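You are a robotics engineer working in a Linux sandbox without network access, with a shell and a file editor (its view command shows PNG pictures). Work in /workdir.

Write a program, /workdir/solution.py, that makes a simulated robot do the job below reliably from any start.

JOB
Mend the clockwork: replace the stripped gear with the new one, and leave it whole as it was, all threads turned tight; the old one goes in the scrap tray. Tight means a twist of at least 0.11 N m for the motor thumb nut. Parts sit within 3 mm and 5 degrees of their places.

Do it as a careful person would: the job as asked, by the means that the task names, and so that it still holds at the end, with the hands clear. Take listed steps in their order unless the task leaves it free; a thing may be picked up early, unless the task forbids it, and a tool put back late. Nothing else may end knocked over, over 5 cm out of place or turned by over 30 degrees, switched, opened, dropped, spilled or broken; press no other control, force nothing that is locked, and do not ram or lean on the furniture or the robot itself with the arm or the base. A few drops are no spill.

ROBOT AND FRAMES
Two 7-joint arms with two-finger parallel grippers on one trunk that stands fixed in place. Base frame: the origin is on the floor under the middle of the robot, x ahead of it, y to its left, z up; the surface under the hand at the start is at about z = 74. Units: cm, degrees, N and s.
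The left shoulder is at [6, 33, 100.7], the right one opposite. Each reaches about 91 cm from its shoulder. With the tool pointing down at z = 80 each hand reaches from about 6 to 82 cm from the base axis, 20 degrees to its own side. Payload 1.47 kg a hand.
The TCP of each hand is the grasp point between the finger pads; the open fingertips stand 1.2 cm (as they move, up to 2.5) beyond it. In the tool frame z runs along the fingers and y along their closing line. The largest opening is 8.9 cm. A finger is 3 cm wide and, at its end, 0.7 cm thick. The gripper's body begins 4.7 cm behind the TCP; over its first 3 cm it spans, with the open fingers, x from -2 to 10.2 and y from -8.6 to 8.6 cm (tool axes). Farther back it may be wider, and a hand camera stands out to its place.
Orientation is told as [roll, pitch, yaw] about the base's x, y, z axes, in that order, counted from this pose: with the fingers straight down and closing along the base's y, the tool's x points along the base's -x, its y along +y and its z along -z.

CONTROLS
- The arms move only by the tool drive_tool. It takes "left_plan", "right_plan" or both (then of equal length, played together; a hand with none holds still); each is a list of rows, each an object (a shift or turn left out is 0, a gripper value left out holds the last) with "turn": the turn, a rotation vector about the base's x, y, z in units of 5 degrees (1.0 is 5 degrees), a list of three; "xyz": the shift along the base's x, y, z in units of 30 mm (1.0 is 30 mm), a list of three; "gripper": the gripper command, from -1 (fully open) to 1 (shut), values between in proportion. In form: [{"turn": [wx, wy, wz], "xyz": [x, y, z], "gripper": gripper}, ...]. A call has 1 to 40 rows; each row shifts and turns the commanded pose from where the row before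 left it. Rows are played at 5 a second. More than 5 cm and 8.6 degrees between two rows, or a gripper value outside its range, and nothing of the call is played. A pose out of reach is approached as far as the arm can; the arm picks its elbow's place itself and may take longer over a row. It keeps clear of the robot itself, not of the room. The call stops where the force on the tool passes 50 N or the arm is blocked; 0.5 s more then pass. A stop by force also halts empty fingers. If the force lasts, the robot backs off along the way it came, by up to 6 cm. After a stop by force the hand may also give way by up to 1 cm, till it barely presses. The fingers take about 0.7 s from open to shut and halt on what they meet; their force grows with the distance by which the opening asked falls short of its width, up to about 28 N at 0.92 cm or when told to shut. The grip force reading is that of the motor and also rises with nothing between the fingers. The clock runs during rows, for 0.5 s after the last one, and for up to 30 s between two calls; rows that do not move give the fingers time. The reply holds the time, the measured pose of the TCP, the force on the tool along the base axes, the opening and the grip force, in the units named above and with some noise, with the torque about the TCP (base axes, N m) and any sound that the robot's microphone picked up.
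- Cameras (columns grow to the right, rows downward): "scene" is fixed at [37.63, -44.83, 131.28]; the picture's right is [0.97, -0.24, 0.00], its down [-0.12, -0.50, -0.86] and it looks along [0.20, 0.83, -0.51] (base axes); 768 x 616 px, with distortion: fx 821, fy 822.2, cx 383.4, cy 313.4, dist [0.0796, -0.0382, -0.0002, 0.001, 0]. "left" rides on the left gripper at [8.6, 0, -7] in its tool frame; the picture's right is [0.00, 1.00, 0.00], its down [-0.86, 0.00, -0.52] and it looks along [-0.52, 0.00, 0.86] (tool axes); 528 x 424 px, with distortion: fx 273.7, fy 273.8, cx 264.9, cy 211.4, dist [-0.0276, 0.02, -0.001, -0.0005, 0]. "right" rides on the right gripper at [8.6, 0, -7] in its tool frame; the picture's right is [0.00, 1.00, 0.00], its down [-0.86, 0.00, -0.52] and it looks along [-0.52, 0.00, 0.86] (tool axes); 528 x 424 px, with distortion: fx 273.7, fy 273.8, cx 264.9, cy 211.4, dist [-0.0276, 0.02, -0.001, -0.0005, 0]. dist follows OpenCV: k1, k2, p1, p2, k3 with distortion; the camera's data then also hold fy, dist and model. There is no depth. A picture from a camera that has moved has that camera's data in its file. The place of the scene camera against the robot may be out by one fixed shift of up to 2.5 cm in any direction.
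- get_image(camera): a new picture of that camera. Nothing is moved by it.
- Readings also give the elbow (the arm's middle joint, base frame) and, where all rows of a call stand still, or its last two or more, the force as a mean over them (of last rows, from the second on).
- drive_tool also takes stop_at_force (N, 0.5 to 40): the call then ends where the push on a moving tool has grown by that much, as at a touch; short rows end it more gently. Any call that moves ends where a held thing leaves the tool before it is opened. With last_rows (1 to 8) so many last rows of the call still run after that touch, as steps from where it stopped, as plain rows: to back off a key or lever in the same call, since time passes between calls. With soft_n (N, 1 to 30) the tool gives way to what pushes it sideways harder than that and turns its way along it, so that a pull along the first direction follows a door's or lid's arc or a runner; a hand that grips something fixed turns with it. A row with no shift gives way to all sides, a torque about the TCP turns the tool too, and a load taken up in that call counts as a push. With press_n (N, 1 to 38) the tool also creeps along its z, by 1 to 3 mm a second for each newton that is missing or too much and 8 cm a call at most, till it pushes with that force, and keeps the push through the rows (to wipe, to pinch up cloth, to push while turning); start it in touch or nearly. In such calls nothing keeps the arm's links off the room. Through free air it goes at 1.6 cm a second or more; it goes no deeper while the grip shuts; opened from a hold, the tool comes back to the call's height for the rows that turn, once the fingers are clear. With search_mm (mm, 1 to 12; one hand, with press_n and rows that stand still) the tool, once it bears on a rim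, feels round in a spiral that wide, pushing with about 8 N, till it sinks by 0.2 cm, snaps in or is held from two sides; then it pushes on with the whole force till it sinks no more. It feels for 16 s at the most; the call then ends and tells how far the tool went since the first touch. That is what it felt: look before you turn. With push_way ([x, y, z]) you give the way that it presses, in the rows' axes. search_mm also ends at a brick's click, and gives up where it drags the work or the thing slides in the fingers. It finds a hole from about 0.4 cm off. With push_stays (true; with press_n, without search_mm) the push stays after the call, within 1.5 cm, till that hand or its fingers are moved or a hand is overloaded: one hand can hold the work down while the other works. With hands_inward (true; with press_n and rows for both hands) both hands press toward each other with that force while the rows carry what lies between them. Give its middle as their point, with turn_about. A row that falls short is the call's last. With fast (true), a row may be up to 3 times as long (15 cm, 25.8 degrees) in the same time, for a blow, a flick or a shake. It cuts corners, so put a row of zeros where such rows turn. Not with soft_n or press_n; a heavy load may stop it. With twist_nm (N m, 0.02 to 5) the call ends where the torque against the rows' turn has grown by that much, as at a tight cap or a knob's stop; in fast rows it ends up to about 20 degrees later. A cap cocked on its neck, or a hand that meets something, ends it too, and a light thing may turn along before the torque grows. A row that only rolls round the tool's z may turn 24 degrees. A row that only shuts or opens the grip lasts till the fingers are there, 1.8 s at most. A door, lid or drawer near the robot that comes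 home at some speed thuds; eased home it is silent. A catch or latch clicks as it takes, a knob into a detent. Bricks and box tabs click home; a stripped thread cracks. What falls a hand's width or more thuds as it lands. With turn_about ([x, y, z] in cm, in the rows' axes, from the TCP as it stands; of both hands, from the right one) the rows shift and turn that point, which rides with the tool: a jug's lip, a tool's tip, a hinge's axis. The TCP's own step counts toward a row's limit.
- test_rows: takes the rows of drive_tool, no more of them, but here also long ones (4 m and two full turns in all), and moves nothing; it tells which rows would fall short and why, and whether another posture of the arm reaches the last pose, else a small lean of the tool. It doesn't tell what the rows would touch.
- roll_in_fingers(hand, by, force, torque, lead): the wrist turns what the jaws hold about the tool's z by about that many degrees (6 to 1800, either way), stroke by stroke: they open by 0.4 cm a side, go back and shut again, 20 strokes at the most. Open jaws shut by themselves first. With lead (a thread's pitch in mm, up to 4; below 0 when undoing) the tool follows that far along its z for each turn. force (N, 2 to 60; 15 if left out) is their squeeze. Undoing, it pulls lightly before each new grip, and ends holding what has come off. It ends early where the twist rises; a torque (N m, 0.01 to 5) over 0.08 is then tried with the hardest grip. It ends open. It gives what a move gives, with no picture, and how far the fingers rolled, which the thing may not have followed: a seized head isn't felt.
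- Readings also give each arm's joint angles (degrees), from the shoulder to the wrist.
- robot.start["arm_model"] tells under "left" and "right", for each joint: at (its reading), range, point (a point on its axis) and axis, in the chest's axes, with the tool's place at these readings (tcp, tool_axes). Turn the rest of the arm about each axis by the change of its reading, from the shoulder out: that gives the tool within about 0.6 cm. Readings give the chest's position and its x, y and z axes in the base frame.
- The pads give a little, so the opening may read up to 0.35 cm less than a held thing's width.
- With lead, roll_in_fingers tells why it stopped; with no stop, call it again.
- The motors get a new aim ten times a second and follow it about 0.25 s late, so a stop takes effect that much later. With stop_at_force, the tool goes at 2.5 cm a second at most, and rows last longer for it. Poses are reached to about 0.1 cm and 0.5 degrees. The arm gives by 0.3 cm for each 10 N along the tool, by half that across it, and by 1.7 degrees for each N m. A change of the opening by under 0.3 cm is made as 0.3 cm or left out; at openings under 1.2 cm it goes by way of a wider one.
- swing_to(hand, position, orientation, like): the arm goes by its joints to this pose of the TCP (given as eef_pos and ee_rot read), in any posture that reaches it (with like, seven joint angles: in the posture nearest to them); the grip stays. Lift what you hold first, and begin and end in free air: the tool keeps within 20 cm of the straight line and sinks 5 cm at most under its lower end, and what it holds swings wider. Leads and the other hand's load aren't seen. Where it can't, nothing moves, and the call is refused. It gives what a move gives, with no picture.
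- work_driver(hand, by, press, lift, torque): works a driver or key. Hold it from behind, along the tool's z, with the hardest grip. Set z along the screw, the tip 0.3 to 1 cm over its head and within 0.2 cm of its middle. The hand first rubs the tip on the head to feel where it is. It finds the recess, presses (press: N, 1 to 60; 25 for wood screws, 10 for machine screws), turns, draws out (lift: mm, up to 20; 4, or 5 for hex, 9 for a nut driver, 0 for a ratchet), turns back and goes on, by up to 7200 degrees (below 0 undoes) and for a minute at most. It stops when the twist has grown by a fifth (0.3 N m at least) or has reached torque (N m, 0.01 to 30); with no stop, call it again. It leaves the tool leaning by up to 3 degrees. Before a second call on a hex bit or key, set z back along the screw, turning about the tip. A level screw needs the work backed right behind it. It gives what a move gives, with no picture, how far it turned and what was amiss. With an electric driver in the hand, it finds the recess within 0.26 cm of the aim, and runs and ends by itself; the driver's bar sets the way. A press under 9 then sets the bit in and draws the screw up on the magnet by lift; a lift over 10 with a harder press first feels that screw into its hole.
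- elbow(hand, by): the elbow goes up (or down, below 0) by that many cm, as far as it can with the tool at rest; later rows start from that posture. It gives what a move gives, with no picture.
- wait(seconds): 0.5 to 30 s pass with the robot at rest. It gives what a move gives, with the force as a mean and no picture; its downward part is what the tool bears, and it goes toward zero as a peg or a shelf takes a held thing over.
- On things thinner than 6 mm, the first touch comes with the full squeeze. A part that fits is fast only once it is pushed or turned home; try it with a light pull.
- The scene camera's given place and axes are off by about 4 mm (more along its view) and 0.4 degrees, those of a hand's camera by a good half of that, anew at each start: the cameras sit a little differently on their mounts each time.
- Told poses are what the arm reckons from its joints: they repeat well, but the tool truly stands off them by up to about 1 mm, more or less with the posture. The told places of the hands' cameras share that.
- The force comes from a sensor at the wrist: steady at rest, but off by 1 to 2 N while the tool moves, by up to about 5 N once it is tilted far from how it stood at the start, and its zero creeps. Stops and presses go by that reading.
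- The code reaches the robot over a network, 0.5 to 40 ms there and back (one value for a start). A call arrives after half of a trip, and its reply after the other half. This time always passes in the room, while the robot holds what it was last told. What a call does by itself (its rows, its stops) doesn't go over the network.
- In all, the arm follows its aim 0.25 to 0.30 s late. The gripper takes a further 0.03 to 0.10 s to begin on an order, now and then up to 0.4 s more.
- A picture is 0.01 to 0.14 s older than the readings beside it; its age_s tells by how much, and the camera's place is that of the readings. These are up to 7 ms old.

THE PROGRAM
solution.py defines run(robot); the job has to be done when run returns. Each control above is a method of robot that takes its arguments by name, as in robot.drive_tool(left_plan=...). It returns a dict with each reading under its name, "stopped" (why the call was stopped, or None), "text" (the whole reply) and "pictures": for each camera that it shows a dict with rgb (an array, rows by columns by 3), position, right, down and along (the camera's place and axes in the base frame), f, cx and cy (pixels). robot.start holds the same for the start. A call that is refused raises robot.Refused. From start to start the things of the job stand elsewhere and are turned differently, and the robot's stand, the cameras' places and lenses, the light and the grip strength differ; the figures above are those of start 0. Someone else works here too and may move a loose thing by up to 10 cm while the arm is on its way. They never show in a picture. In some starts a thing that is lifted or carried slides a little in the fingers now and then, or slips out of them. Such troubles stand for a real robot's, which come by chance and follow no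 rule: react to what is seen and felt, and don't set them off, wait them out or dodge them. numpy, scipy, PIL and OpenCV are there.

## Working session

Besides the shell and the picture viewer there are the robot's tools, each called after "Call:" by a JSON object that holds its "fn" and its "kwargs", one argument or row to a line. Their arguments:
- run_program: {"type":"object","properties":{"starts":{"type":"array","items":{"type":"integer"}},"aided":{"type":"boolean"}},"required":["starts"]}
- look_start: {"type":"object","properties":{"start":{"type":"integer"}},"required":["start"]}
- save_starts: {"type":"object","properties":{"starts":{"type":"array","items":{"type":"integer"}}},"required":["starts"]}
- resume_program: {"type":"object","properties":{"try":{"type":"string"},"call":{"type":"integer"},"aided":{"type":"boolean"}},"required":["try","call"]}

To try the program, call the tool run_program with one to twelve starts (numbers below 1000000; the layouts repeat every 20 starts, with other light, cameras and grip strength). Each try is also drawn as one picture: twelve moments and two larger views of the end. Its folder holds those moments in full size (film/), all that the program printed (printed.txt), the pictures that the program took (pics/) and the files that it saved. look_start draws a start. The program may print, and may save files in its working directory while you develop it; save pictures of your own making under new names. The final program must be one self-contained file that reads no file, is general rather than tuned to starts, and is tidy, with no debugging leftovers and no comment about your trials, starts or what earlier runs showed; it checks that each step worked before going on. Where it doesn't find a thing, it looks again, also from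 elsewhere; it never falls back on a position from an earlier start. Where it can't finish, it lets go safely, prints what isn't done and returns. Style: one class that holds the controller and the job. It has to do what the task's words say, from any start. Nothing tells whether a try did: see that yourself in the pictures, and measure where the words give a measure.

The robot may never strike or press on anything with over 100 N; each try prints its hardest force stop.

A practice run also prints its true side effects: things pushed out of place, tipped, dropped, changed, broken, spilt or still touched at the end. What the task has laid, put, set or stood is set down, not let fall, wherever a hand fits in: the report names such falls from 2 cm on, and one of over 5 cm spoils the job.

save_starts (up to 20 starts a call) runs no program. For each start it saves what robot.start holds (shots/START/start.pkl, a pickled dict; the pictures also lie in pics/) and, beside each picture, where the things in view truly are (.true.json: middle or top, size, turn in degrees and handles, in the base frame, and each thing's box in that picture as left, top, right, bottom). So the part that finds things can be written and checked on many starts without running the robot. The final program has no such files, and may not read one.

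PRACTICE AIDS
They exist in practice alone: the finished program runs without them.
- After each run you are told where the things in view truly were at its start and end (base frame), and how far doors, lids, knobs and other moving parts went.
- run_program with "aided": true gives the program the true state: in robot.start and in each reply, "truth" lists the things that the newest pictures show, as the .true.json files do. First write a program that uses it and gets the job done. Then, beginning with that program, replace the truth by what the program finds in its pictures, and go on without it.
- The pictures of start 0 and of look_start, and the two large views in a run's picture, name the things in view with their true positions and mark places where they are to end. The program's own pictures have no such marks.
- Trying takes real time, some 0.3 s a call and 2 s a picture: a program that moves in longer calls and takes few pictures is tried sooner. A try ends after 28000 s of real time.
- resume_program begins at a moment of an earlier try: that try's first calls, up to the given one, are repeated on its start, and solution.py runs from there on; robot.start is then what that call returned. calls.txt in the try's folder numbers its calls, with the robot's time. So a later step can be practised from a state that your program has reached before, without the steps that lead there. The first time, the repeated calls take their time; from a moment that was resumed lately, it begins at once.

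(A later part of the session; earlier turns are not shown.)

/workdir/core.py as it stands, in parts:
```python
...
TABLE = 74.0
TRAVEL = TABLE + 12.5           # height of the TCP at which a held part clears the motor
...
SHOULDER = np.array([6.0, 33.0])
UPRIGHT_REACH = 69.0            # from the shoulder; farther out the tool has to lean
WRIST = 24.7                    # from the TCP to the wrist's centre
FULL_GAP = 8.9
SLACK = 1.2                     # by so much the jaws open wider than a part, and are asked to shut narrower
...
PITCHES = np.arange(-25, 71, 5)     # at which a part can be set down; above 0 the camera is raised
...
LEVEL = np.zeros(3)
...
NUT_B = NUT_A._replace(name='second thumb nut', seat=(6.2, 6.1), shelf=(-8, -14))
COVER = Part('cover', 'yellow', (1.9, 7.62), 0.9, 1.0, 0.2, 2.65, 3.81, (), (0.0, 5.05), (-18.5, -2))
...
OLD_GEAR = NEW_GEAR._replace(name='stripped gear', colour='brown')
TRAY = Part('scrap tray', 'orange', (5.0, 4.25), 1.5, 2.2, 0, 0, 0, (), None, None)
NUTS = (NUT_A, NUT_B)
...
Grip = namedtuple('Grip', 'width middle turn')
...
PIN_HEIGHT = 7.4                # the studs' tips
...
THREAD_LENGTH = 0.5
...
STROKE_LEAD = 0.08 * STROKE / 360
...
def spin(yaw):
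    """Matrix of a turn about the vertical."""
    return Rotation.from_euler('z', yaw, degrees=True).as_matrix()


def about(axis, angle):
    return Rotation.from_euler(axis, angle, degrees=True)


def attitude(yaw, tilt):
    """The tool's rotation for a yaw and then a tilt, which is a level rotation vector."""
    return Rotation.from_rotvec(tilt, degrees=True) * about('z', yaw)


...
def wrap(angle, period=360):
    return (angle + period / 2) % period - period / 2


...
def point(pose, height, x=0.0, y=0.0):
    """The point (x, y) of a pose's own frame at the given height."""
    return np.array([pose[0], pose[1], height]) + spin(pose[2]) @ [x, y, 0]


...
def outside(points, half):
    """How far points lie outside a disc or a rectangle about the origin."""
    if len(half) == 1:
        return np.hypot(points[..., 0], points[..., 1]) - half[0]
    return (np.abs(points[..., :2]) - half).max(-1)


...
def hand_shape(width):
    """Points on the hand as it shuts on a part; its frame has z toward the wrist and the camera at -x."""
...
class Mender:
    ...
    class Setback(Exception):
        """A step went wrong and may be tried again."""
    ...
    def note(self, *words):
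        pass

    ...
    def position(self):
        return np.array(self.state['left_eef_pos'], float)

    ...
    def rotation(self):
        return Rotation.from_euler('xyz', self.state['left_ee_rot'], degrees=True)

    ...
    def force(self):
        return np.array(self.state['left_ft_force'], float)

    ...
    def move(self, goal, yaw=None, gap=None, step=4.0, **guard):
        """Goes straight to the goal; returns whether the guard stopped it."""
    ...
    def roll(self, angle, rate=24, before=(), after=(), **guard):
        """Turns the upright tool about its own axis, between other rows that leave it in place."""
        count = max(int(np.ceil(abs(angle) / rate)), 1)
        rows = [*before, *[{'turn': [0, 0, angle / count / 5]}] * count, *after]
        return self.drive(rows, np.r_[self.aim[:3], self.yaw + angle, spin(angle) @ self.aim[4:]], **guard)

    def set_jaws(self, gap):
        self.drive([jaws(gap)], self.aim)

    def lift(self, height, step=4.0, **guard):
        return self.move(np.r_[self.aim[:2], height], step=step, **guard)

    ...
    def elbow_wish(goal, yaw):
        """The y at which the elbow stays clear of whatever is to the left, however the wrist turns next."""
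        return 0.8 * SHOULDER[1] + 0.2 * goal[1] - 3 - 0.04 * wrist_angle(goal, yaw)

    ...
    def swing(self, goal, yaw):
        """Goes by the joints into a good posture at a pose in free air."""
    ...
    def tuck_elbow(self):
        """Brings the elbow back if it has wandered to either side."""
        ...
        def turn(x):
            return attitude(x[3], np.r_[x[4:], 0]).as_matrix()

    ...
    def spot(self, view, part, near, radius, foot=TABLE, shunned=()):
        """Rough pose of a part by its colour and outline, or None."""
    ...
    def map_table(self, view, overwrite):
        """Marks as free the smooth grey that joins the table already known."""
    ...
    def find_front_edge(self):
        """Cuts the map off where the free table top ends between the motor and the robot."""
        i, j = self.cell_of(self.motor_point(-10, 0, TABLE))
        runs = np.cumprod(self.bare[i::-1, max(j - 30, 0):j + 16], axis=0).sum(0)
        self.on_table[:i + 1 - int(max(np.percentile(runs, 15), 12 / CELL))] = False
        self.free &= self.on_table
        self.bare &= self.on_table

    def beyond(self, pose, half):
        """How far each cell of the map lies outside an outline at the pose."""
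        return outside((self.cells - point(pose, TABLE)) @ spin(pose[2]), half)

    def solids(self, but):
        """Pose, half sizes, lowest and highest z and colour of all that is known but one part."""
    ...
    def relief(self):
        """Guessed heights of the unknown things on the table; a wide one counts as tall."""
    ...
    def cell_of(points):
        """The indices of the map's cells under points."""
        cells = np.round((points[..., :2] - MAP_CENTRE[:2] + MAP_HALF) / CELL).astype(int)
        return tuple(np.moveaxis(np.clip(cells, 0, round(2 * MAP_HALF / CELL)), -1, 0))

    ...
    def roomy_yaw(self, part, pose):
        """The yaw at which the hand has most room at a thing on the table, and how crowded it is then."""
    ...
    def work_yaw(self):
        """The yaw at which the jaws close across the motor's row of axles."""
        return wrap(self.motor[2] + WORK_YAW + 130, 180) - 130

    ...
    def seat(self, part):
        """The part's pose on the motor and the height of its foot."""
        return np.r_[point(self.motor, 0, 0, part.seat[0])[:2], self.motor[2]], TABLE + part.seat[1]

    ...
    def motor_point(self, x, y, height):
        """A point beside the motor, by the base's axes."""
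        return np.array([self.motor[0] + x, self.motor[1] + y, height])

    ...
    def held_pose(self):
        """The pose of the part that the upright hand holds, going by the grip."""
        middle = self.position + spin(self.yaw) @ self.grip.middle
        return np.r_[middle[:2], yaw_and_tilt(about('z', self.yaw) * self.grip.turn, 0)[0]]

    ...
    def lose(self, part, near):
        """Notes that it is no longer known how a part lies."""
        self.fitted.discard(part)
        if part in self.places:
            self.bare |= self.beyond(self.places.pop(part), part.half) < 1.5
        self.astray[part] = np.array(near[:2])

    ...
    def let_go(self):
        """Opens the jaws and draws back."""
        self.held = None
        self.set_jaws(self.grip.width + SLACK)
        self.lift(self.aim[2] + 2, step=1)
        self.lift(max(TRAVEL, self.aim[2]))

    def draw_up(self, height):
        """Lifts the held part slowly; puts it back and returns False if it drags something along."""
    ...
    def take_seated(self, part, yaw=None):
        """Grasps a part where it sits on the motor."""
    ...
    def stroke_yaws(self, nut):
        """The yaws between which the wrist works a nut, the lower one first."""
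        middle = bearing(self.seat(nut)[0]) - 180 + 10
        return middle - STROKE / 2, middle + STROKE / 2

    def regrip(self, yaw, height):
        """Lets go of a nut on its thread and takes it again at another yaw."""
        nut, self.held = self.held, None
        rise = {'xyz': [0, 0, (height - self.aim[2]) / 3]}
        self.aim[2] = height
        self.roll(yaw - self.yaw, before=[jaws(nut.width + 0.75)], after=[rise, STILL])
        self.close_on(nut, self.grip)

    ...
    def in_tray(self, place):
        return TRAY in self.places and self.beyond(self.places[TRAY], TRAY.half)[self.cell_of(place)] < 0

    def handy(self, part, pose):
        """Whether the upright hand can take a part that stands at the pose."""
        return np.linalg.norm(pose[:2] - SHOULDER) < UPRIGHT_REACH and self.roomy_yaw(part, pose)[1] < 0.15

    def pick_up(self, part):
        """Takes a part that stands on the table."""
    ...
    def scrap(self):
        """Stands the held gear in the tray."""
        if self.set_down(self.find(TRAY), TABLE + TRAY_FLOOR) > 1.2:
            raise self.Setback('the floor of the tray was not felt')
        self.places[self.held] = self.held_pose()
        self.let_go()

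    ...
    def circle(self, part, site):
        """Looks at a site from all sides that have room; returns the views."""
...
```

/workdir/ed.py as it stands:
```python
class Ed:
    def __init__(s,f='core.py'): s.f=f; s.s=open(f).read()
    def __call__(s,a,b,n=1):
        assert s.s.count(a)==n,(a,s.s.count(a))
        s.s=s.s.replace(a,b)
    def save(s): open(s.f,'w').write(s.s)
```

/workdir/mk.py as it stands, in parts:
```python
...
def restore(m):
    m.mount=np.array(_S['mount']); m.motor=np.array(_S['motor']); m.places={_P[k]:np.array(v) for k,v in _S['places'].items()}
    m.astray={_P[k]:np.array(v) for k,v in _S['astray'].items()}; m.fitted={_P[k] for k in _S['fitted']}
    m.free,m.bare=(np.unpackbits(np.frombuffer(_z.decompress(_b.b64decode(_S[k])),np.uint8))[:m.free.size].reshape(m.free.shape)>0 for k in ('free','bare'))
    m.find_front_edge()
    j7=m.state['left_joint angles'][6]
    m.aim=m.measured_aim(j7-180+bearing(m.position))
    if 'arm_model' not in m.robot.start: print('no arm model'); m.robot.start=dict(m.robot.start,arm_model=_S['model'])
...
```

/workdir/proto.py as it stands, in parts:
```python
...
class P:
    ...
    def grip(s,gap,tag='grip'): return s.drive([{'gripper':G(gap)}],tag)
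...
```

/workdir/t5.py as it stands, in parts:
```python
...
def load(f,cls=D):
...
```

View /workdir/runs/019_start49/film.png

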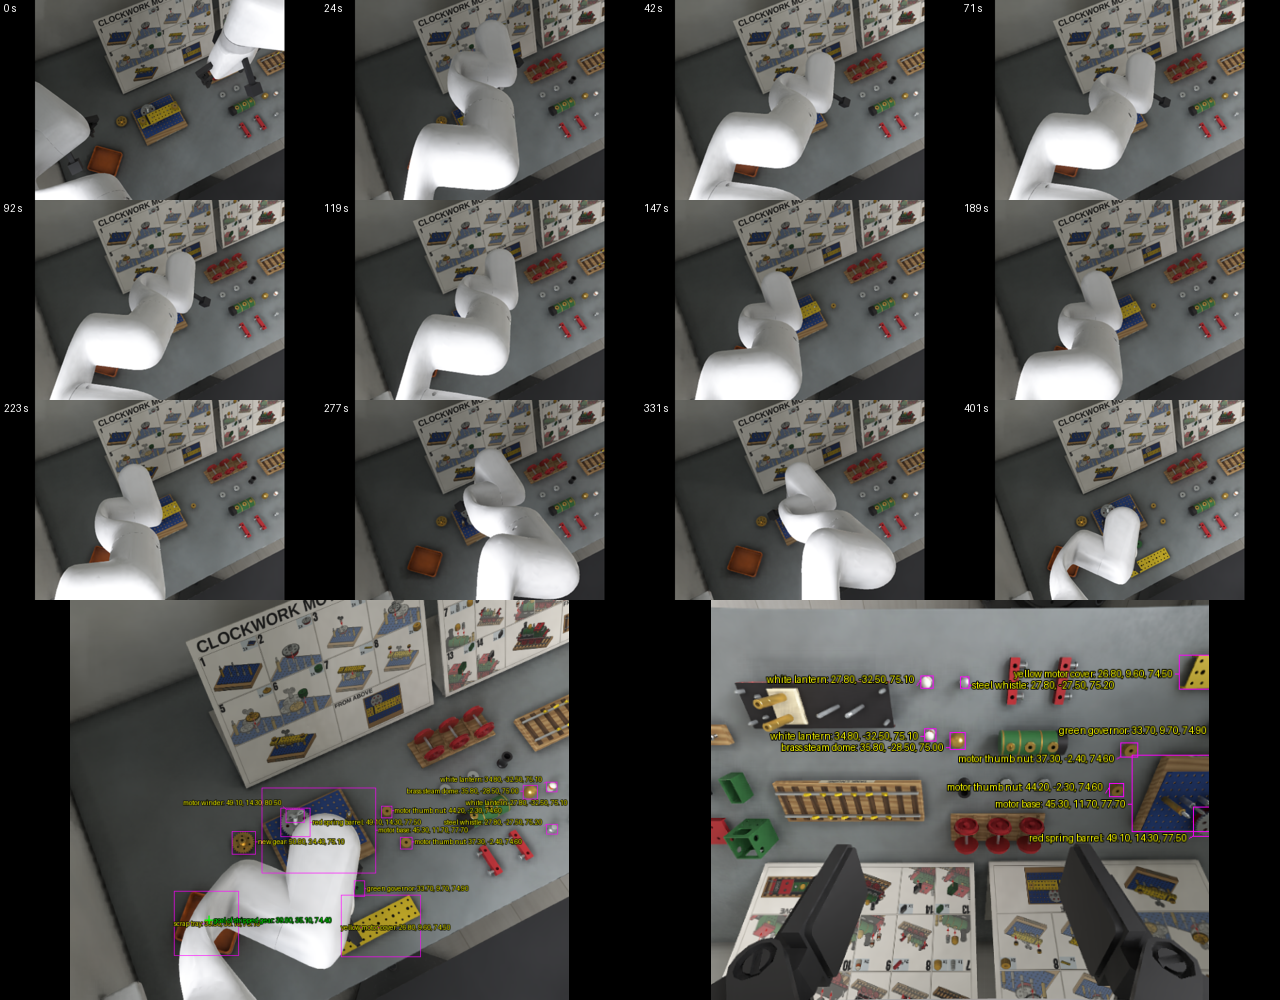

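```bash
cd /workdir && cat > dev/e20.py <<'EOF'
def show(m,label):
    s=m.state; print(label,s['left_eef_pos'],s['left_ee_rot'],'F',s['left_ft_force'],'T',s['left_ft_torque'],'g',s['left_finger_gap'],s['left_joint angles'],s['left_elbow'])
def MAIN(m):
    restore(m); m.held=NUT_B; m.grip=Grip(1.87,np.array([0,0,-2.05]),about('z',90))
    show(m,'start'); print(m.robot.start['arm_model']['left']['range'])
    for i in range(6):
        m.roll(36); show(m,'step')
    for c in ('scene','left'):
        o=m.robot.get_image(camera=c)
    print([(t['name'],t.get('centre'),t.get('turn'),t.get('tilt')) for t in o['truth'] if 'motor' in t['name']])
    m.regrip(m.yaw-216,m.aim[2]); show(m,'regrip')
    m.roll(216); show(m,'stroke'); print(m.state['text'][-500:])
    for c in ('scene','left'):
        o=m.robot.get_image(camera=c)
    print([(t['name'],t.get('centre'),t.get('turn'),t.get('tilt')) for t in o['truth'] if 'motor' in t['name']])
EOF
cat dev/util.py dev/e20.py > dev/x.py; python3 mk.py dev/x.py runs/019_start56/015*.pkl
```

```text
(no output)
```

Call:
{"fn": "resume_program", "kwargs": {
  "try": "019_start56",
  "call": 134,
  "aided": true
}}

```text
start 56: the program ran to its end; ended at 250 s after 13 calls; force stops 0; side effects: motor nut0 is still touched; picture: runs/020_start56/film.png
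truly, at the start (base frame, cm): red spring barrel middle [49.1, 14.2, 77.5], turned -90.0 degrees; steel double gear middle [45.3, 14.2, 78.5], turned -90.0 degrees; new gear middle [49.3, 24.8, 75.1], turned -139.0 degrees; green governor middle [45.3, 8.3, 79.0], turned -90.0 degrees; yellow motor cover middle [45.3, 11.6, 79.6], turned -90.0 degrees; motor winder middle [49.1, 14.2, 80.5], turned -90.0 degrees; motor thumb nut middle [45.3, 17.8, 80.8], turned -90.0 degrees; motor thumb nut middle [45.3, 5.4, 80.8], turned -90.0 degrees; stripped gear middle [45.3, 11.2, 78.8], turned -90.0 degrees; scrap tray top [34.6, 28.1, 74.4], turned -80.0 degrees; red wheelset middle [52.3, -15.9, 76.6], turned -90.0 degrees; boiler collar middle [43.3, -14.5, 74.4], turned -90.0 degrees; scrap tray middle [34.6, 28.1, 75.1], turned -80.0 degrees; green boiler middle [35.8, -17.7, 76.3], turned -90.0 degrees; red wheelset middle [52.3, -21.5, 76.6], turned -90.0 degrees; motor base middle [45.3, 11.6, 77.7], turned -90.0 degrees
truly, at the end (base frame, cm): red spring barrel middle [49.1, 14.2, 77.5], turned -90.0 degrees; steel double gear middle [45.3, 14.2, 78.5], turned -90.0 degrees; new gear middle [49.3, 24.8, 75.1], turned -139.0 degrees; green governor middle [45.3, 8.3, 79.0], turned -90.0 degrees; yellow motor cover middle [45.3, 11.6, 79.6], turned -90.0 degrees; motor winder middle [49.1, 14.2, 80.5], turned -90.0 degrees; motor thumb nut middle [45.3, 17.8, 81.2], turned 130.0 degrees; motor thumb nut middle [44.3, -2.3, 74.6], turned 133.0 degrees; stripped gear middle [45.3, 11.2, 78.8], turned -90.0 degrees; scrap tray top [34.6, 28.1, 74.4], turned -80.0 degrees; motor base middle [45.3, 11.6, 77.7], turned -90.0 degrees; scrap tray middle [34.6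, 28.1, 75.1], turned -80.0 degrees; clockwork leaflet middle [66.4, 13.3, 87.3], turned -94.0 degrees; steel whistle middle [27.8, -27.5, 75.2], turned -90.0 degrees; brass steam dome middle [35.8, -28.5, 75.0], turned -90.0 degrees; white lantern middle [34.8, -32.5, 75.1], turned -90.0 degrees
1] g 1.88 [-97.2, -8.0, 118.5, 137.6, 11.3, 39.2, -106.4] [11.4, 27.11, 129.4]
[[-175.0, 175.0], [-116.0, 118.0], [-175.0, 175.0], [-3.0, 181.0], [-175.0, 175.0], [-95.0, 178.0], [-175.0, 175.0]]
step [45.29, 17.76, 82.88] [0.0, 0.1, 96.4] F [-0.2, -1.3, 0.2] T [-0.04, -0.04, -0.15] g 1.88 [-93.3, -9.2, 114.6, 137.5, 13.5, 39.3, -72.4] [11.21, 26.4, 129.3]
step [45.27, 17.84, 82.89] [0.1, -0.1, 132.8] F [-0.3, 0.9, 0.5] T [0.03, -0.06, -0.1] g 1.88 [-86.8, -12.6, 108.1, 137.2, 18.6, 40.5, -39.9] [10.5, 24.79, 128.89]
step [45.25, 17.84, 82.9] [0.2, -0.1, 168.7] F [-0.7, -0.3, 0.4] T [0.05, -0.11, -0.05] g 1.88 [-80.9, -18.9, 101.9, 136.6, 28.2, 42.9, -11.1] [9.38, 21.81, 128.09]
step [45.26, 17.83, 82.89] [0.1, -0.1, -155.4] F [-0.1, 0.6, 0.4] T [0.02, -0.06, -0.07] g 1.84 [-78.1, -26.1, 98.4, 135.7, 37.1, 46.6, 18.4] [8.32, 18.58, 126.72]
step [45.24, 17.8, 82.89] [0.3, -0.2, -119.7] F [-0.3, 0.2, 0.7] T [0.02, -0.03, -0.25] g 1.84 [-76.3, -34.2, 95.5, 135.0, 46.0, 51.4, 48.0] [7.12, 15.41, 124.72]
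step [45.28, 17.72, 82.88] [0.0, -0.2, -83.5] F [0.2, -2.0, 0.5] T [-0.01, -0.03, -0.15] g 1.88 [-75.9, -41.9, 93.5, 133.8, 52.9, 57.0, 79.6] [6.21, 12.5, 122.3]
[('yellow motor cover', [45.3, 11.6, 79.6], None, 0), ('motor winder', [49.1, 14.2, 80.5], None, 0), ('motor thumb nut', [45.3, 17.8, 81.2], None, 0), ('motor thumb nut', [44.3, -2.3, 74.6], None, 0), ('motor base', [45.3, 11.6, 77.7], None, 0)]
regrip [45.25, 17.8, 82.89] [0.0, -0.3, 60.5] F [0.2, -0.5, 0.1] T [0.07, -0.01, -0.03] g 1.84 [-96.5, -8.0, 118.0, 137.7, 10.8, 39.0, -106.2] [11.28, 27.1, 129.38]
stroke [45.25, 17.74, 82.92] [-0.1, -0.1, -83.3] F [-3.6, -0.8, 1.3] T [0.04, -0.07, -0.18] g 1.88 [-75.9, -42.0, 93.5, 133.7, 52.7, 57.2, 79.9] [6.29, 12.5, 122.3]
]
left_elbow: [6.29, 12.5, 122.3]
right_eef_pos: [32.06, -27.98, 105.05]
right_ee_rot: [0.0, -0.1, 0.0]
right_ft_force: [0.2, -0.2, -0.3]
right_ft_torque: [0.02, 0.04, 0.0]
right_finger_gap: 8.88
right_finger_force: 0.2
right_joint angles: [22.5, -43.2, -7.9, 139.0, -5.4, 83.9, -162.7]
right_elbow: [-8.81, -39.9, 125.61]
left joints allow a turn about the tool's z of: [290.0, -100.0]
chest position: [-0.01, 0.0, 100.7]
chest axes: [[1.0, 0.0, 0.0001], [0.0, 1.0, 0.0001], [-0.0001, -0.0001, 1.0]]
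[('yellow motor cover', [45.3, 11.6, 79.6], None, 0), ('motor winder', [49.1, 14.2, 80.5], None, 0), ('motor thumb nut', [45.3, 17.8, 81.2], None, 0), ('motor thumb nut', [44.3, -2.3, 74.6], None, 0), ('motor base', [45.3, 11.6, 77.7], None, 0)]
```

```bash
cd /workdir && cat > dev/e20.py <<'EOF'
def show(m,label):
    s=m.state; print(label,s['left_eef_pos'],'F',s['left_ft_force'],'T',s['left_ft_torque'],'g',s['left_finger_gap'],s['left_elbow'][1])
def nut(m):
    o=m.robot.get_image(camera='left')
    print([t for t in o['truth'] if 'nut' in t['name']][0])
def MAIN(m):
    restore(m); m.held=NUT_B; m.grip=Grip(1.87,np.array([0,0,-2.05]),about('z',90))
    show(m,'start'); nut(m)
    z=m.aim[2]
    for d in (0.1,0.2,0.3,0.5,0.8):
        m.lift(z+d); show(m,'lift')
        if m.force[2]<-3: break
    nut(m)
    m.lift(z)
    for i in range(3):
        m.roll(20); show(m,'ccw')
    nut(m)
    for i in range(3):
        m.roll(-20); show(m,'cw')
    nut(m)
    for i in range(3):
        m.roll(-20); show(m,'cw')
    nut(m)
    for i in range(6):
        m.roll(20); show(m,'ccw')
    nut(m)
EOF
cat dev/util.py dev/e20.py > dev/x.py; python3 mk.py dev/x.py runs/019_start56/015*.pkl
```

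```text
(no output)
```

Call:
{"fn": "resume_program", "kwargs": {
  "try": "019_start56",
  "call": 134,
  "aided": true
}}

```text
start 56: the program ran to its end; ended at 256 s after 27 calls; force stops 0; side effects: motor nut0 is still touched; picture: runs/021_start56/film.png
truly, at the start (base frame, cm): red spring barrel middle [49.1, 14.2, 77.5], turned -90.0 degrees; steel double gear middle [45.3, 14.2, 78.5], turned -90.0 degrees; new gear middle [49.3, 24.8, 75.1], turned -139.0 degrees; green governor middle [45.3, 8.3, 79.0], turned -90.0 degrees; yellow motor cover middle [45.3, 11.6, 79.6], turned -90.0 degrees; motor winder middle [49.1, 14.2, 80.5], turned -90.0 degrees; motor thumb nut middle [45.3, 17.8, 80.8], turned -90.0 degrees; motor thumb nut middle [45.3, 5.4, 80.8], turned -90.0 degrees; stripped gear middle [45.3, 11.2, 78.8], turned -90.0 degrees; scrap tray top [34.6, 28.1, 74.4], turned -80.0 degrees; red wheelset middle [52.3, -15.9, 76.6], turned -90.0 degrees; boiler collar middle [43.3, -14.5, 74.4], turned -90.0 degrees; scrap tray middle [34.6, 28.1, 75.1], turned -80.0 degrees; green boiler middle [35.8, -17.7, 76.3], turned -90.0 degrees; red wheelset middle [52.3, -21.5, 76.6], turned -90.0 degrees; motor base middle [45.3, 11.6, 77.7], turned -90.0 degrees
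truly, at the end (base frame, cm): red spring barrel middle [49.1, 14.2, 77.5], turned -90.0 degrees; steel double gear middle [45.3, 14.2, 78.5], turned -90.0 degrees; new gear middle [49.3, 24.8, 75.1], turned -139.0 degrees; green governor middle [45.3, 8.3, 79.0], turned -90.0 degrees; yellow motor cover middle [45.3, 11.6, 79.6], turned -90.0 degrees; motor winder middle [49.1, 14.2, 80.5], turned -90.0 degrees; motor thumb nut middle [45.3, 17.8, 81.3], turned 132.0 degrees; motor thumb nut middle [44.3, -2.3, 74.6], turned 133.0 degrees; stripped gear middle [45.3, 11.2, 78.8], turned -90.0 degrees; motor base middle [45.3, 11.6, 77.7], turned -90.0 degrees; scrap tray middle [34.6, 28.1, 75.1], turned -80.0 degrees; clockwork leaflet middle [66.4, 13.3, 87.3], turned -94.0 degrees; steel whistle middle [27.8, -27.5, 75.2], turned -90.0 degrees; brass steam dome middle [35.8, -28.5, 75.0], turned -90.0 degrees; white lantern middle [34.8, -32.5, 75.1], turned -90.0 degrees; white lantern middle [27.8, -32.5, 75.1], turned -90.0 degrees
start [45.28, 17.82, 82.89] F [-0.6, -0.6, 0.3] T [0.08, -0.1, 0.01] g 1.88 27.11
{'name': 'motor thumb nut', 'centre': [45.3, 17.8, 81.2], 'size': [1.9, 1.9, 1.3], 'yaw': 128.0, 'tilt': 0, 'foot_top_z': [80.6, 81.9]}
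lift [45.28, 17.83, 82.99] F [-0.7, -0.1, 0.3] T [0.01, -0.11, 0.0] g 1.88 27.21
lift [45.3, 17.81, 83.11] F [-0.6, -0.2, 0.0] T [0.03, -0.08, 0.0] g 1.88 27.3
lift [45.29, 17.81, 83.19] F [-0.5, -0.3, -0.2] T [0.04, -0.08, 0.0] g 1.88 27.39
lift [45.3, 17.81, 83.4] F [-0.3, -0.1, 0.2] T [0.02, -0.05, 0.0] g 1.88 27.6
lift [45.31, 17.81, 83.68] F [-0.7, -0.2, -0.1] T [0.03, -0.1, 0.0] g 1.88 28.01
{'name': 'motor thumb nut', 'centre': [45.3, 17.8, 82.0], 'size': [1.9, 1.9, 1.3], 'yaw': 128.0, 'tilt': 0, 'foot_top_z': [81.4, 82.7]}
ccw [45.26, 17.78, 82.89] F [-0.4, -0.4, 0.4] T [0.07, -0.06, -0.09] g 1.84 26.89
ccw [45.27, 17.79, 82.9] F [-0.3, -0.1, 0.3] T [0.01, -0.03, -0.13] g 1.88 26.11
ccw [45.27, 17.8, 82.9] F [-0.5, 0.0, 0.4] T [-0.01, -0.08, -0.25] g 1.84 25.5
{'name': 'motor thumb nut', 'centre': [45.3, 17.8, 81.2], 'size': [1.9, 1.9, 1.3], 'yaw': 130.0, 'tilt': 0, 'foot_top_z': [80.6, 81.9]}
cw [45.27, 17.8, 82.89] F [0.0, -0.3, 0.3] T [0.02, -0.01, -0.01] g 1.84 26.18
cw [45.27, 17.8, 82.89] F [0.0, -0.1, -0.1] T [0.01, -0.03, -0.01] g 1.84 26.6
cw [45.26, 17.81, 82.88] F [-0.1, -0.6, -0.1] T [0.06, -0.04, 0.01] g 1.84 27.01
{'name': 'motor thumb nut', 'centre': [45.3, 17.8, 81.2], 'size': [1.9, 1.9, 1.3], 'yaw': 71.0, 'tilt': 0, 'foot_top_z': [80.6, 81.9]}
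cw [45.26, 17.81, 82.88] F [-0.2, -0.2, 0.1] T [0.07, -0.06, -0.01] g 1.84 27.2
cw [45.26, 17.81, 82.87] F [0.0, 0.3, 0.2] T [-0.01, -0.15, -0.01] g 1.84 27.9
cw [45.25, 17.81, 82.87] F [-0.1, 0.4, 0.8] T [-0.04, -0.07, 0.0] g 1.84 28.0
{'name': 'motor thumb nut', 'centre': [45.3, 17.8, 81.2], 'size': [1.9, 1.9, 1.3], 'yaw': 12.0, 'tilt': 0, 'foot_top_z': [80.6, 81.9]}
ccw [45.25, 17.81, 82.87] F [0.0, 0.0, -0.3] T [0.01, -0.06, 0.0] g 1.84 27.7
ccw [45.25, 17.8, 82.88] F [-0.7, 0.2, 0.8] T [0.0, -0.06, -0.02] g 1.84 27.6
ccw [45.25, 17.8, 82.88] F [-0.6, 0.0, 0.9] T [0.0, -0.08, 0.01] g 1.84 27.19
ccw [45.26, 17.8, 82.89] F [-0.6, -0.4, 0.3] T [-0.01, -0.08, -0.01] g 1.84 27.0
ccw [45.26, 17.8, 82.89] F [-0.5, -0.1, 0.1] T [0.05, -0.03, 0.0] g 1.84 26.2
ccw [45.28, 17.81, 82.9] F [-0.5, 0.2, -0.2] T [-0.02, -0.07, 0.0] g 1.84 25.57
{'name': 'motor thumb nut', 'centre': [45.3, 17.8, 81.3], 'size': [1.9, 1.9, 1.3], 'yaw': 132.0, 'tilt': 0, 'foot_top_z': [80.6, 81.9]}
```

```bash
cd /workdir && cat t5.py; cat > t14.py <<'EOF'
import glob,pickle,numpy as np,cv2
from t5 import *
ims=[]
for d in sorted(glob.glob('runs/01[59]_start*')):
    f=sorted(glob.glob(d+'/009*.pkl'))[0]; o=pickle.load(open(f,'rb'))
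    if 'bare' not in o: continue
    bare=np.unpackbits(o['bare'])[:201*201].reshape(201,201)>0
    mo=o['motor']; i=int(round((mo[0]-0)/0.5)); j=int(round((mo[1]+30)/0.5))
    ends=[(np.nonzero(bare[k])[0].max()*0.5-30-mo[1]) if bare[k].any() else np.nan for k in range(i-36,i+26,4)]
    print(d,mo.round(1),np.round(ends,1))
    im=np.uint8(bare)*200; im[:,min(j+80,200)]=120; ims.append(im[::-1,::-1])
while len(ims)%5: ims.append(ims[0]*0)
cv2.imwrite('v/a.png',np.vstack([np.hstack(ims[k:k+5]) for k in range(0,len(ims),5)]))
EOF
python3 t14.py
```

```text
import pickle,glob,numpy as np,cv2,sys,time
import core
from core import *
np.set_printoptions(precision=2,suppress=True,linewidth=200)
L=lambda f: pickle.load(open(f,'rb'))
class R: pass
class D(Mender):
    def note(s,*w): print('   >',*w)
P={p.name:p for p in (NUT_A,NUT_B,COVER,GOVERNOR,NEW_GEAR,OLD_GEAR,TRAY)}
def view(m,o):
    st,h=m.state,m.held; m.state=o['state']; m.held=P.get(o['held'])
    v=m.develop(o['pictures']['left']); v['hand']=m.hand_mask(v); m.state,m.held=st,h
    if m.mount.any(): m.map_table(v,False)
    return v
def load(f,cls=D):
    o=L(f); r=R(); st=int(f.split('start')[1].split('/')[0])
    r.start=dict(o['state'],arm_model=L('shots/%d/start.pkl'%(st%20))['arm_model']); m=cls(r); m.mount=o['mount']; m.motor=o['motor']; m.aim=o['aim']; m.held=P.get(o['held'])
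    m.free,m.bare=(np.unpackbits(o.get(k,o['free']))[:m.free.size].reshape(m.free.shape)>0 for k in ('free','bare')); m.places={P[k]:v for k,v in o['places'].items()}
    m.fitted={P[k] for k in o.get('fitted',[])}; m.astray={P[k]:v for k,v in o.get('astray',{}).items()}; m.setbacks=o.get('setbacks',0)
    if o.get('grip'): w,mi,q=o['grip']; m.grip=Grip(w,mi,Rotation.from_quat(q))
    if m.mount.any() and m.bare.sum()>3000: m.find_front_edge()
    return o,m,view(m,o)
runs/015_start22 [45.3 16.6  0.1] [37.9 38.4 37.9 38.4 38.4 38.4 38.4 38.4 38.4 38.4 38.4 38.4 38.4 38.4 38.4 33.4]
runs/015_start24 [55.3 21.6 -0.1] [38.4 38.4 38.4 38.4 38.4 38.4 38.4 38.4 38.4 38.4 38.4 38.4 38.4 38.4 38.4 32.9]
runs/015_start27 [55.2 11.6 -0.1] [38.4 38.4 38.4 38.4 38.4 38.4 38.4 38.4 38.4 38.4 38.4 38.4 38.4 38.4 37.9 32.9]
runs/015_start28 [65.3 11.7  0.1] [36.8 37.8 38.3 38.3 38.3 38.3 38.3 38.3 38.3 38.3 38.3 38.3 38.3 38.3 36.3 34.3]
runs/019_start40 [65.3 11.5 -0.1] [38.5 38.5 38.5 38.5 38.5 38.5 38.5 38.5 38.5 38.  38.  38.  38.5 38.5 38.  33. ]
runs/019_start42 [45.3 16.7  0.1] [37.8 38.3 38.3 38.3 38.3 38.3 38.3 38.3 38.3 38.3 38.3 38.3 38.3 38.3 37.8 32.8]
runs/019_start44 [55.4 21.6  0.1] [37.9 38.4 38.4 38.4 38.4 38.4 38.4 38.4 38.4 38.4 38.4 38.4 38.4 38.4 32.9 32.9]
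runs/019_start49 [45.2 11.7 -0.1] [36.8 37.3 37.3 37.3 37.3 37.3 36.8 37.3 38.3 38.8 38.3 38.3 38.3 38.3 38.3 32.8]
runs/019_start51 [55.3 16.7  0.1] [37.8 38.3 38.3 38.3 38.3 38.3 38.3 38.8 38.8 38.8 38.8 38.8 38.8 38.8 38.3 33.3]
runs/019_start56 [45.3 11.6 -0.1] [38.4 38.4 38.4 38.4 38.4 38.4 38.4 38.4 38.4 38.4 38.4 38.4 38.4 38.4 37.9 32.9]
```

View /workdir/v/a.png

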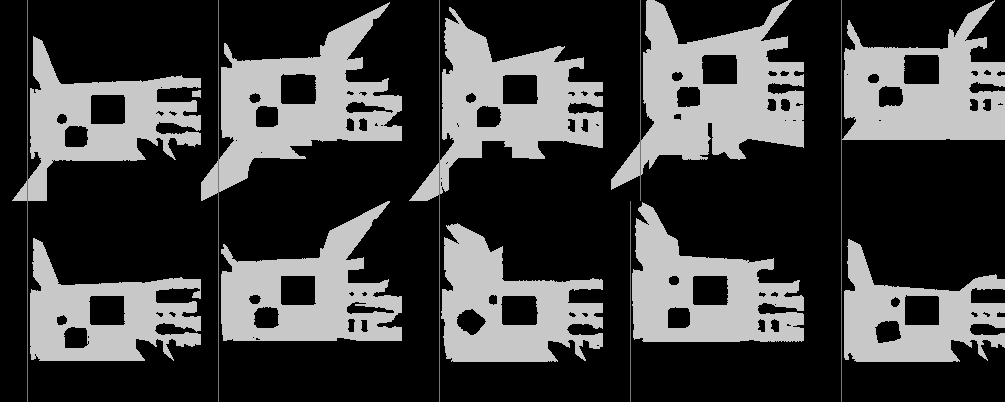

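```bash
cd /workdir && cp core.py core_v2.py && cat > p1.py <<'EOF'
from ed import Ed
rep=Ed()
rep("""CELL = 0.5                      # the map of the free table top
""","""OVERHANG, ELBOW_ROOM = 4.0, 12.0    # by which the hand and the elbow keep off the table's left edge

CELL = 0.5                      # the map of the free table top
""")
rep("""        self.places = {}                    # poses""","""        self.tight = {*NUTS}
        self.places = {}                    # poses""")
rep("""        self.lean = LEVEL                   # the tilt that moves are to end with
""","""        self.lean = LEVEL                   # the tilt that moves are to end with
        self.way_back = None                # the aim from which a move that ran into something began
""")
rep("""        self.on_table = ~self.free

""","""        self.on_table = ~self.free
        self.left_edge = SHOULDER[1] + 17   # taken to be close until it is seen

""")
rep("""        self.aim = reached if stopped or short else aim
        if self.held""","""        self.way_back = self.aim if (not guard if stopped else short) else None
        self.aim = reached if stopped or short else aim
        if self.held""")
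rep("""            part, self.held = self.held, None
            self.lose(part, self.position)
            raise self.Setback(f'the {part.name} slipped out of the fingers')
        if stopped and not guard:
            raise self.Setback(f'the arm was {stopped}')
        if short and not stopped:
            self.note('SHORT', self.state['text'][:400])
            raise self.Setback('the arm fell short of its goal')
""","""            part, self.held, self.way_back = self.held, None, None
            self.lose(part, self.position)
            raise self.Setback(f'the {part.name} slipped out of the fingers')
        if self.way_back is not None:
            raise self.Setback(f'the arm was {stopped}' if stopped else 'the arm fell short of its goal')
""")
rep("def move(self, goal, yaw=None, gap=None, step=4.0, **guard)","def move(self, goal, yaw=None, gap=None, step=2.5, **guard)")
rep("def lift(self, height, step=4.0, **guard)","def lift(self, height, step=2.5, **guard)")
rep('''    def tuck_elbow(self):
        """Brings the elbow back if it has wandered to either side."""
        goal = self.aim[:3].copy()
        outward = self.state['left_elbow'][1] - self.elbow_wish(goal, self.yaw)
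        if outward > 5 and not self.held:
            self.lift(max(goal[2], TRAVEL + 6))
            self.swing(self.aim[:3], self.yaw)
            self.move(goal)
        elif outward < -9:
            self.state = self.robot.elbow(hand='left', by=2)

    def travel(self, goal, yaw, gap=None):
        """Goes over the top of everything to a goal at least as high, leaning if it is far."""
        if self.aim[2] < TRAVEL - 0.2:
            self.lift(TRAVEL)
        way = goal[:2] - SHOULDER
        lean = np.degrees(np.arcsin(np.clip((np.linalg.norm(way) - UPRIGHT_REACH) / WRIST, 0, 0.5)))
        self.lean = lean * np.array([way[1], -way[0], 0]) / np.linalg.norm(way)
        self.move(goal, yaw, gap)
        self.tuck_elbow()
''','''    def tuck_elbow(self):
        """Brings the elbow to where it is wished; the tool ends where it was."""
        goal = self.aim[:3].copy()
        self.lift(max(goal[2], TRAVEL + 6))
        self.swing(self.aim[:3], self.yaw)
        self.move(goal)

    def brushes(self, end):
        """Whether the hand would come nearer to something tall on its straight way to an aim than at either end."""
        hand = hand_shape(FULL_GAP - SLACK)
        points = [aim[:3] + attitude(aim[3], aim[4:]).apply(hand) for aim in np.linspace(self.aim, end, 20)]
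        crowding = self.crowding(np.array(points), self.held, 0)
        return crowding.max() > max(crowding[0], crowding[-1]) + 0.5

    def travel(self, goal, yaw, gap=None, tilt=None):
        """Goes over the top of everything to a goal at least as high, leaning if it is far, and minds the elbow."""
        if self.aim[2] < TRAVEL - 0.2:
            self.lift(TRAVEL)
        if tilt is None:
            way = goal[:2] - SHOULDER
            lean = np.degrees(np.arcsin(np.clip((np.linalg.norm(way) - UPRIGHT_REACH) / WRIST, 0, 0.5)))
            tilt = lean * np.array([way[1], -way[0], 0]) / np.linalg.norm(way)
        stops = [np.r_[goal, yaw, tilt]]
        if self.brushes(stops[0]):
            self.note('detour')
            clearing = self.motor_point(-6, 0, goal[2])
            stops[:0] = np.r_[clearing, self.aim[3:]], np.r_[clearing, yaw, tilt]
        for stop in stops:
            legs = int(np.abs((stop - self.aim) / [15, 15, 30, 65, 20, 20, 20]).max()) + 1
            for aim in np.linspace(self.aim, stop, legs + 1)[1:]:
                self.lean, before = aim[4:], self.elbow
                self.move(aim[:3], aim[3], gap)
                if self.elbow + max(self.elbow - before, 0) > self.left_edge - ELBOW_ROOM:
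                    self.tuck_elbow()
        outward = self.elbow - self.elbow_wish(goal, yaw)
        if np.linalg.norm(tilt) < 30 and outward < -9:
            self.state = self.robot.elbow(hand='left', by=2)
        elif outward > 5 and not self.held:
            self.tuck_elbow()
''')
rep('''    @property
    def yaw(self):''','''    @property
    def elbow(self):
        """How far to the left the elbow is."""
        return self.state['left_elbow'][1]

    @property
    def yaw(self):''')
rep('''    def find_front_edge(self):
        """Cuts the map off where the free table top ends between the motor and the robot."""
''','''    def find_edges(self):
        """Finds where the free table top ends toward the robot, where the map is cut off, and to the left."""
''')
rep('''        self.bare &= self.on_table

''','''        self.bare &= self.on_table
        self.left_edge = np.median((self.cells[..., 1] * self.bare)[i:i + 36].max(1))

''')
rep("        self.find_front_edge()\n","        self.find_edges()\n")
rep('''        depth = np.maximum(TABLE + self.relief()[self.cell_of(points)] - points[..., 2], 0)
''','''        depth = np.maximum(TABLE + self.relief()[self.cell_of(points)] - points[..., 2], 0)
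        depth = np.maximum(depth, points[..., 1] + OVERHANG - self.left_edge)
''')
rep('''        best = np.argmin(5 * tight + loose + 0.004 * np.abs(yaws - self.work_yaw()))
''','''        sights = np.array([point(np.r_[pose[:2], yaw], TABLE, -3) for yaw in yaws])
        hidden = self.beyond(self.motor, (2, 7.7))[self.cell_of(sights)] < part.half[0]
        best = np.argmin(5 * tight + loose + hidden + 0.004 * np.abs(yaws - self.work_yaw()))
''')
rep('''        shunned, carried = [], self.held or (OLD_GEAR if part == TRAY else part)
''','''        shunned = [pose for other, pose in self.places.items() if other != part and other.colour == part.colour]
        carried = self.held or (OLD_GEAR if part == TRAY else part)
''')
rep('''        low, high = self.stroke_yaws(nut)
        self.take_seated(nut, low)
        for stroke in range(1, 19):
            self.roll(high - low)
            rise = stroke * STROKE_LEAD
            if rise > THREAD_LENGTH and self.draw_up(TABLE + PIN_HEIGHT + nut.grasp + 0.4):
                return
''','''        low, high = self.stroke_yaws(nut)
        self.take_seated(nut, low)
        clear, may_be_loose = TABLE + PIN_HEIGHT + nut.grasp + 0.4, nut not in self.tight
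        self.tight.discard(nut)
        for stroke in range(1, 19):
            if may_be_loose and self.draw_up(clear):
                return
            self.roll(high - low)
            rise = stroke * STROKE_LEAD
            if rise > THREAD_LENGTH and self.draw_up(clear):
                return
''')
rep('''            raise self.Setback(f'the {nut.name} took only {most} N m')
''','''            raise self.Setback(f'the {nut.name} took only {most} N m')
        self.tight.add(nut)
''')
rep('''            self.travel(np.r_[(spot - rotation.apply(self.grip.middle))[:2], TRAVEL], yaw)
            if pitch:
                self.lean = tilt
                self.move(self.aim[:3])
''','''            goal = np.r_[(spot - rotation.apply(self.grip.middle))[:2], TRAVEL]
            self.travel(goal, yaw)
            if pitch:
                self.travel(goal, yaw, tilt=tilt)
''')
rep('''        self.travel(np.r_[goal[:2], TRAVEL], yaw, grip.width + SLACK)
        self.lean = tilt
        self.move(np.r_[goal[:2], TRAVEL])
''','''        self.travel(np.r_[goal[:2], TRAVEL], yaw, grip.width + SLACK)
        self.travel(np.r_[goal[:2], TRAVEL], yaw, tilt=tilt)
''')
rep('''        """Takes a lying part and sets it down on a free place, as nearly upright as one grip allows."""
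''','''        """Takes a lying part and sets it down as nearly upright as one grip allows; the stripped gear as it is."""
''')
rep('''            raise self.Setback(f'the {part.name} is caught')
        self.lay_down(pitch)
''','''            raise self.Setback(f'the {part.name} is caught')
        if part == OLD_GEAR:
            self.scrap()
        else:
            self.lay_down(pitch)
''')
rep('''                costs = 0.02 * np.abs(wrap(angle + PITCHES))[:, None] + 4 * np.maximum(0.05 - np.array(lows), 0)
''','''                costs = 0.02 * (part != OLD_GEAR) * np.abs(wrap(angle + PITCHES))[:, None]
                costs = costs + 4 * np.maximum(0.05 - np.array(lows), 0)
''')
rep('''            if early > -0.45 and (early < 0.85 or abs(early - earlier) < 0.15):
                if part in self.astray:
                    self.astray[part] = spot[:2]
                else:
                    self.places[part] = self.held_pose()
                self.let_go()
                return
''','''            if early > -0.45 and (early < 0.85 or abs(early - earlier) < 0.15):
                self.leave()
                return
''')
rep('''        self.places[self.held] = self.held_pose()
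        self.let_go()

    def offer''','''        self.leave()

    def offer''')
rep('''    def lay_down(self, pitch=0):''','''    def leave(self):
        """Lets go of a part that has been set down, and notes where it is."""
        if self.held in self.astray:
            self.astray[self.held] = self.position[:2] + self.rotation.apply(self.grip.middle)[:2]
        else:
            self.places[self.held] = self.held_pose()
        self.let_go()

    def lay_down(self, pitch=0):''')
rep('''        """Stands the held gear in the tray."""''','''        """Sets the held gear down in the tray."""''')
rep('''        """Gets a part that is astray to stand upright on the table, unless it is in its seat."""
        if self.held:
            self.lay_down()
        for _ in range(8):
''','''        """Gets a part that is astray to stand upright on the table, unless it is where it belongs."""
        if self.held:
            self.lay_down()
        for regrips in range(8):
''')
rep('''            upright = np.linalg.norm(tilt) < (4 if part == COVER else 15)
            if (upright and np.linalg.norm(pose[:2] - seat[:2]) < 0.4 and (part != COVER or abs(wrap(yaw - seat[2])) < 5)
                    and foot - seat_foot < 0.3 + THREAD_LENGTH * (part in NUTS)):
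                self.fitted.add(part)
            elif upright and foot < TABLE + 0.6 and not self.in_tray(middle) and self.handy(part, pose):
                self.places[part] = pose
''','''            slant, most = np.linalg.norm(tilt), 4 if part == COVER else 15
            standing = slant < most and foot < TABLE + 0.6 and not self.in_tray(middle)
            if (min(slant, 180 - slant) < most and np.linalg.norm(pose[:2] - seat[:2]) < 0.4
                    and -0.3 < foot - seat_foot < 0.3 + THREAD_LENGTH * (part in NUTS)
                    and (part != COVER or abs(wrap(yaw - seat[2])) < 5)):
                self.fitted.add(part)
            elif part == OLD_GEAR and self.in_tray(middle, 1.5):
                self.places[part] = pose
            elif standing and self.handy(part, pose) and (regrips or self.setbacks < 3):
                self.places[part] = pose
''')
rep('''    def in_tray(self, place):
        return TRAY in self.places and self.beyond(self.places[TRAY], TRAY.half)[self.cell_of(place)] < 0
''','''    def in_tray(self, place, margin=0.0):
        return TRAY in self.places and self.beyond(self.places[TRAY], TRAY.half)[self.cell_of(place)] < -margin
''')
rep('''        if part == OLD_GEAR:
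            if not self.held:
                self.pick_up(part)
            self.scrap()
        elif self.held:
            self.lay_down()
''','''        elif part == OLD_GEAR and not self.held and not self.in_tray(self.places[part]):
            self.pick_up(part)
        if self.held == OLD_GEAR:
            self.scrap()
        elif self.held:
            self.lay_down()
''')
rep('''        if self.held in self.fitted:
            self.let_go()
        elif not self.held and self.grip and self.gap < self.grip.width + 0.5:
            self.set_jaws(self.grip.width + SLACK)
        self.lift(max(TRAVEL, self.aim[2]), step=1)
        self.tuck_elbow()
''','''        way_back = self.way_back
        if self.elbow > self.left_edge - ELBOW_ROOM:
            self.state = self.robot.elbow(hand='left', by=8)
        if way_back is not None:
            self.lean = way_back[4:]
            self.move(way_back[:3], way_back[3], step=1)
        if self.held in self.fitted:
            self.let_go()
        elif not self.held and self.grip and self.gap < self.grip.width + 0.5:
            self.set_jaws(self.grip.width + SLACK)
        self.lift(max(TRAVEL, self.aim[2]), step=1)
''')
rep('''            sunk = TABLE - 0.1 - min(corners[:, 2].min() for corners, _ in placed)
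            total -= area * (max(sunk, 0) + (part == COVER and turn[2, 2] < 0.3))
''','''            lowest = min(corners[:, 2].min() for corners, _ in placed) - TABLE
            unlikely = max(-0.1 - lowest, 0) + 0.1 * np.clip(lowest - 0.2, 0, 1) * in_the_open
            total -= area * (unlikely + (part == COVER and turn[2, 2] < 0.3))
''')
rep('''        step, patches = span / 64, []
''','''        step, patches = span / 64, []
        in_the_open = all(outside((guess - point(pose, 0)) @ spin(pose[2]), half) > 0
                          for pose, half, *_ in self.solids(part))
''')
rep.save()
EOF
python3 p1.py && sed -i 's/find_front_edge/find_edges/' mk.py t5.py && grep -n "SETBACK" runs/019_start44/log.txt | cut -c1-100; grep -n -B8 "awkward" runs/019_start44/log.txt | cut -c1-170;  grep -n -B12 "0.0 cm on the new" runs/019_start56/log.txt | cut -c1-170
```

```text
70:   > SETBACK the first thumb nut slipped out of the fingers
195:   > SETBACK the cover slipped out of the fingers
292:   > SETBACK the new gear slipped out of the fingers
432:   > SETBACK the second thumb nut stands in an awkward place
424-#374 drive_tool/move/lift 618.4 [55.54, 15.34, 84.94] [0.2, 0.1, -105.4] F [0.1, -0.3, -0.3] T 0.0 g 3.07 0.0 el 21 j7 79  
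425-#375 drive_tool/move/lift 619.4 [55.57, 15.3, 86.46] [0.2, 0.2, -105.3] F [-0.1, -0.3, 0.1] T 0.0 g 3.07 0.0 el 21 j7 80  
426-#376 drive_tool/move/travel 620.7 [55.57, 15.32, 86.49] [0.2, 0.1, -87.3] F [-0.1, -0.1, 0.3] T 0.0 g 3.07 0.0 el 21 j7 96  
427-#377 PIC 42 approach/check_seat/screw_on
428-   > spot first thumb nut 0.97 [55.59 15.09  0.  ]
429-#378 drive_tool/move/travel 622.2 [47.9, 7.14, 86.47] [0.2, 0.0, -87.3] F [-0.1, -0.2, 0.4] T 0.0 g 3.07 0.1 el 22 j7 112  
430-#379 PIC 43 find/pick_up/screw_on
431-   > spot second thumb nut 0.96 [48.04  6.97  0.  ]
432:   > SETBACK the second thumb nut stands in an awkward place
435-   > set down -0.01
436-#387 drive_tool/set_jaws/let_go 684.5 [35.1, 28.39, 78.06] [0.3, 0.2, -122.8] F [-0.8, -0.8, -0.1] T 0.03 g 2.44 0.1 el 38 j7 83  
437-#388 drive_tool/move/lift 685.7 [35.12, 28.36, 80.07] [-0.1, -0.1, -122.8] F [-0.2, -0.8, -0.4] T 0.02 g 2.44 0.1 el 40 j7 85  
438-#389 drive_tool/move/lift 686.9 [35.1, 28.36, 86.55] [-0.1, -0.1, -122.8] F [-0.7, -0.9, -0.3] T 0.02 g 2.44 0.1 el 45 j7 87  
439-#390 drive_tool/move/travel 688.5 [49.5, 24.84, 86.52] [0.1, -0.2, -120.0] F [-0.3, -0.4, -0.3] T 0.02 g 2.44 0.1 el 30 j7 66  
440-#391 PIC 42 find/pick_up/fit
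441-   > spot new gear 0.91 [49.47 24.8   0.  ]
442-#392 drive_tool/move/travel 689.6 [49.18, 24.79, 86.52] [0.2, -0.2, -120.0] F [-0.3, -0.7, -0.1] T 0.02 g 2.44 0.0 el 30 j7 67  
443-#393 drive_tool/move/grasp 690.8 [49.2, 24.8, 79.93] [0.1, -0.3, -119.9] F [-0.4, -0.5, -0.4] T 0.02 g 2.44 0.1 el 25 j7 56  
444-#394 drive_tool/move/lower 693.6 [49.26, 24.75, 77.69] [0.2, -0.2, -120.0] F [-0.4, -0.7, -0.1] T 0.03 g 2.44 0.0 el 24 j7 52  
445-#395 drive_tool/set_jaws/close_on 694.6 [49.26, 24.75, 77.69] [0.2, -0.2, -120.0] F [-0.5, -0.6, -0.1] T 0.02 g 0.0 22.6 el 24 j7 52  
446-#396 drive_tool/set_jaws/close_on 695.8 [49.26, 24.75, 77.69] [0.2, -0.2, -120.0] F [-0.4, -0.7, -0.3] T 0.02 g 2.48 0.1 el 24 j7 52  
447:   > SETBACK the jaws shut to 0.0 cm on the new gear
```

```bash
cd /workdir && python3 - <<'EOF'
from ed import Ed
rep=Ed()
rep("        elif outward > 5 and not self.held:\n","        elif outward > 5 and (not self.held or self.elbow > self.left_edge - 1.5 * ELBOW_ROOM):\n")
rep.save()
EOF
cat > t15.py <<'EOF'
from t5 import *
o,m,v=load(glob.glob('runs/019_start44/043*.pkl')[0])
m.map_table(v,True)
print(m.places.keys(), [ (p.name,x) for p,x in m.places.items()], m.left_edge)
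pose=np.array([48.04,6.97,0]); m.places[NUT_B]=pose
print(m.roomy_yaw(NUT_B,pose))
r=m.relief(); im=cv2.resize(np.uint8(np.clip(r*40,0,255))[::-1,::-1],None,fx=3,fy=3,interpolation=0)
im=np.dstack([im]*3); i,j=m.cell_of(pose); cv2.circle(im,(int(3*(200-j)),int(3*(200-i))),5,(0,0,255))
p=np.zeros((603,528,3),np.uint8); p[:424]=np.uint8(np.clip(v['rgb'],0,255))[...,::-1]
cv2.imwrite('v/a.png',np.hstack([im,p]))
EOF
python3 t15.py
```

```text
dict_keys([Part(name='scrap tray', colour='orange', half=(5.0, 4.25), bulk=1.5, top=2.2, bore=0, grasp=0, width=0, profile=(), seat=None, shelf=None), Part(name='second thumb nut', colour='brass', half=(0.95,), bulk=0.75, top=1.3, bore=0.27, grasp=2.8, width=1.87, profile=((0.55, 0.2, True), (0.95, 1.3, True)), seat=(6.2, 6.1), shelf=(-8, -14)), Part(name='stripped gear', colour='brown', half=(1.97,), bulk=0.45, top=2.2, bore=0.21, grasp=3.7, width=1.29, profile=((0.65, 0.2, True), (1.97, 0.7, True), (0.65, 2.2, True)), seat=(-0.4, 3.7), shelf=(-11.5, 5))]) [('scrap tray', array([ 41.99,  37.23, -90.  ])), ('second thumb nut', array([  47.94,    7.17, -177.5 ])), ('stripped gear', array([42.08, 37.23, -0.  ]))] 60.0
(np.float64(-90.0), np.float64(0.0))
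```

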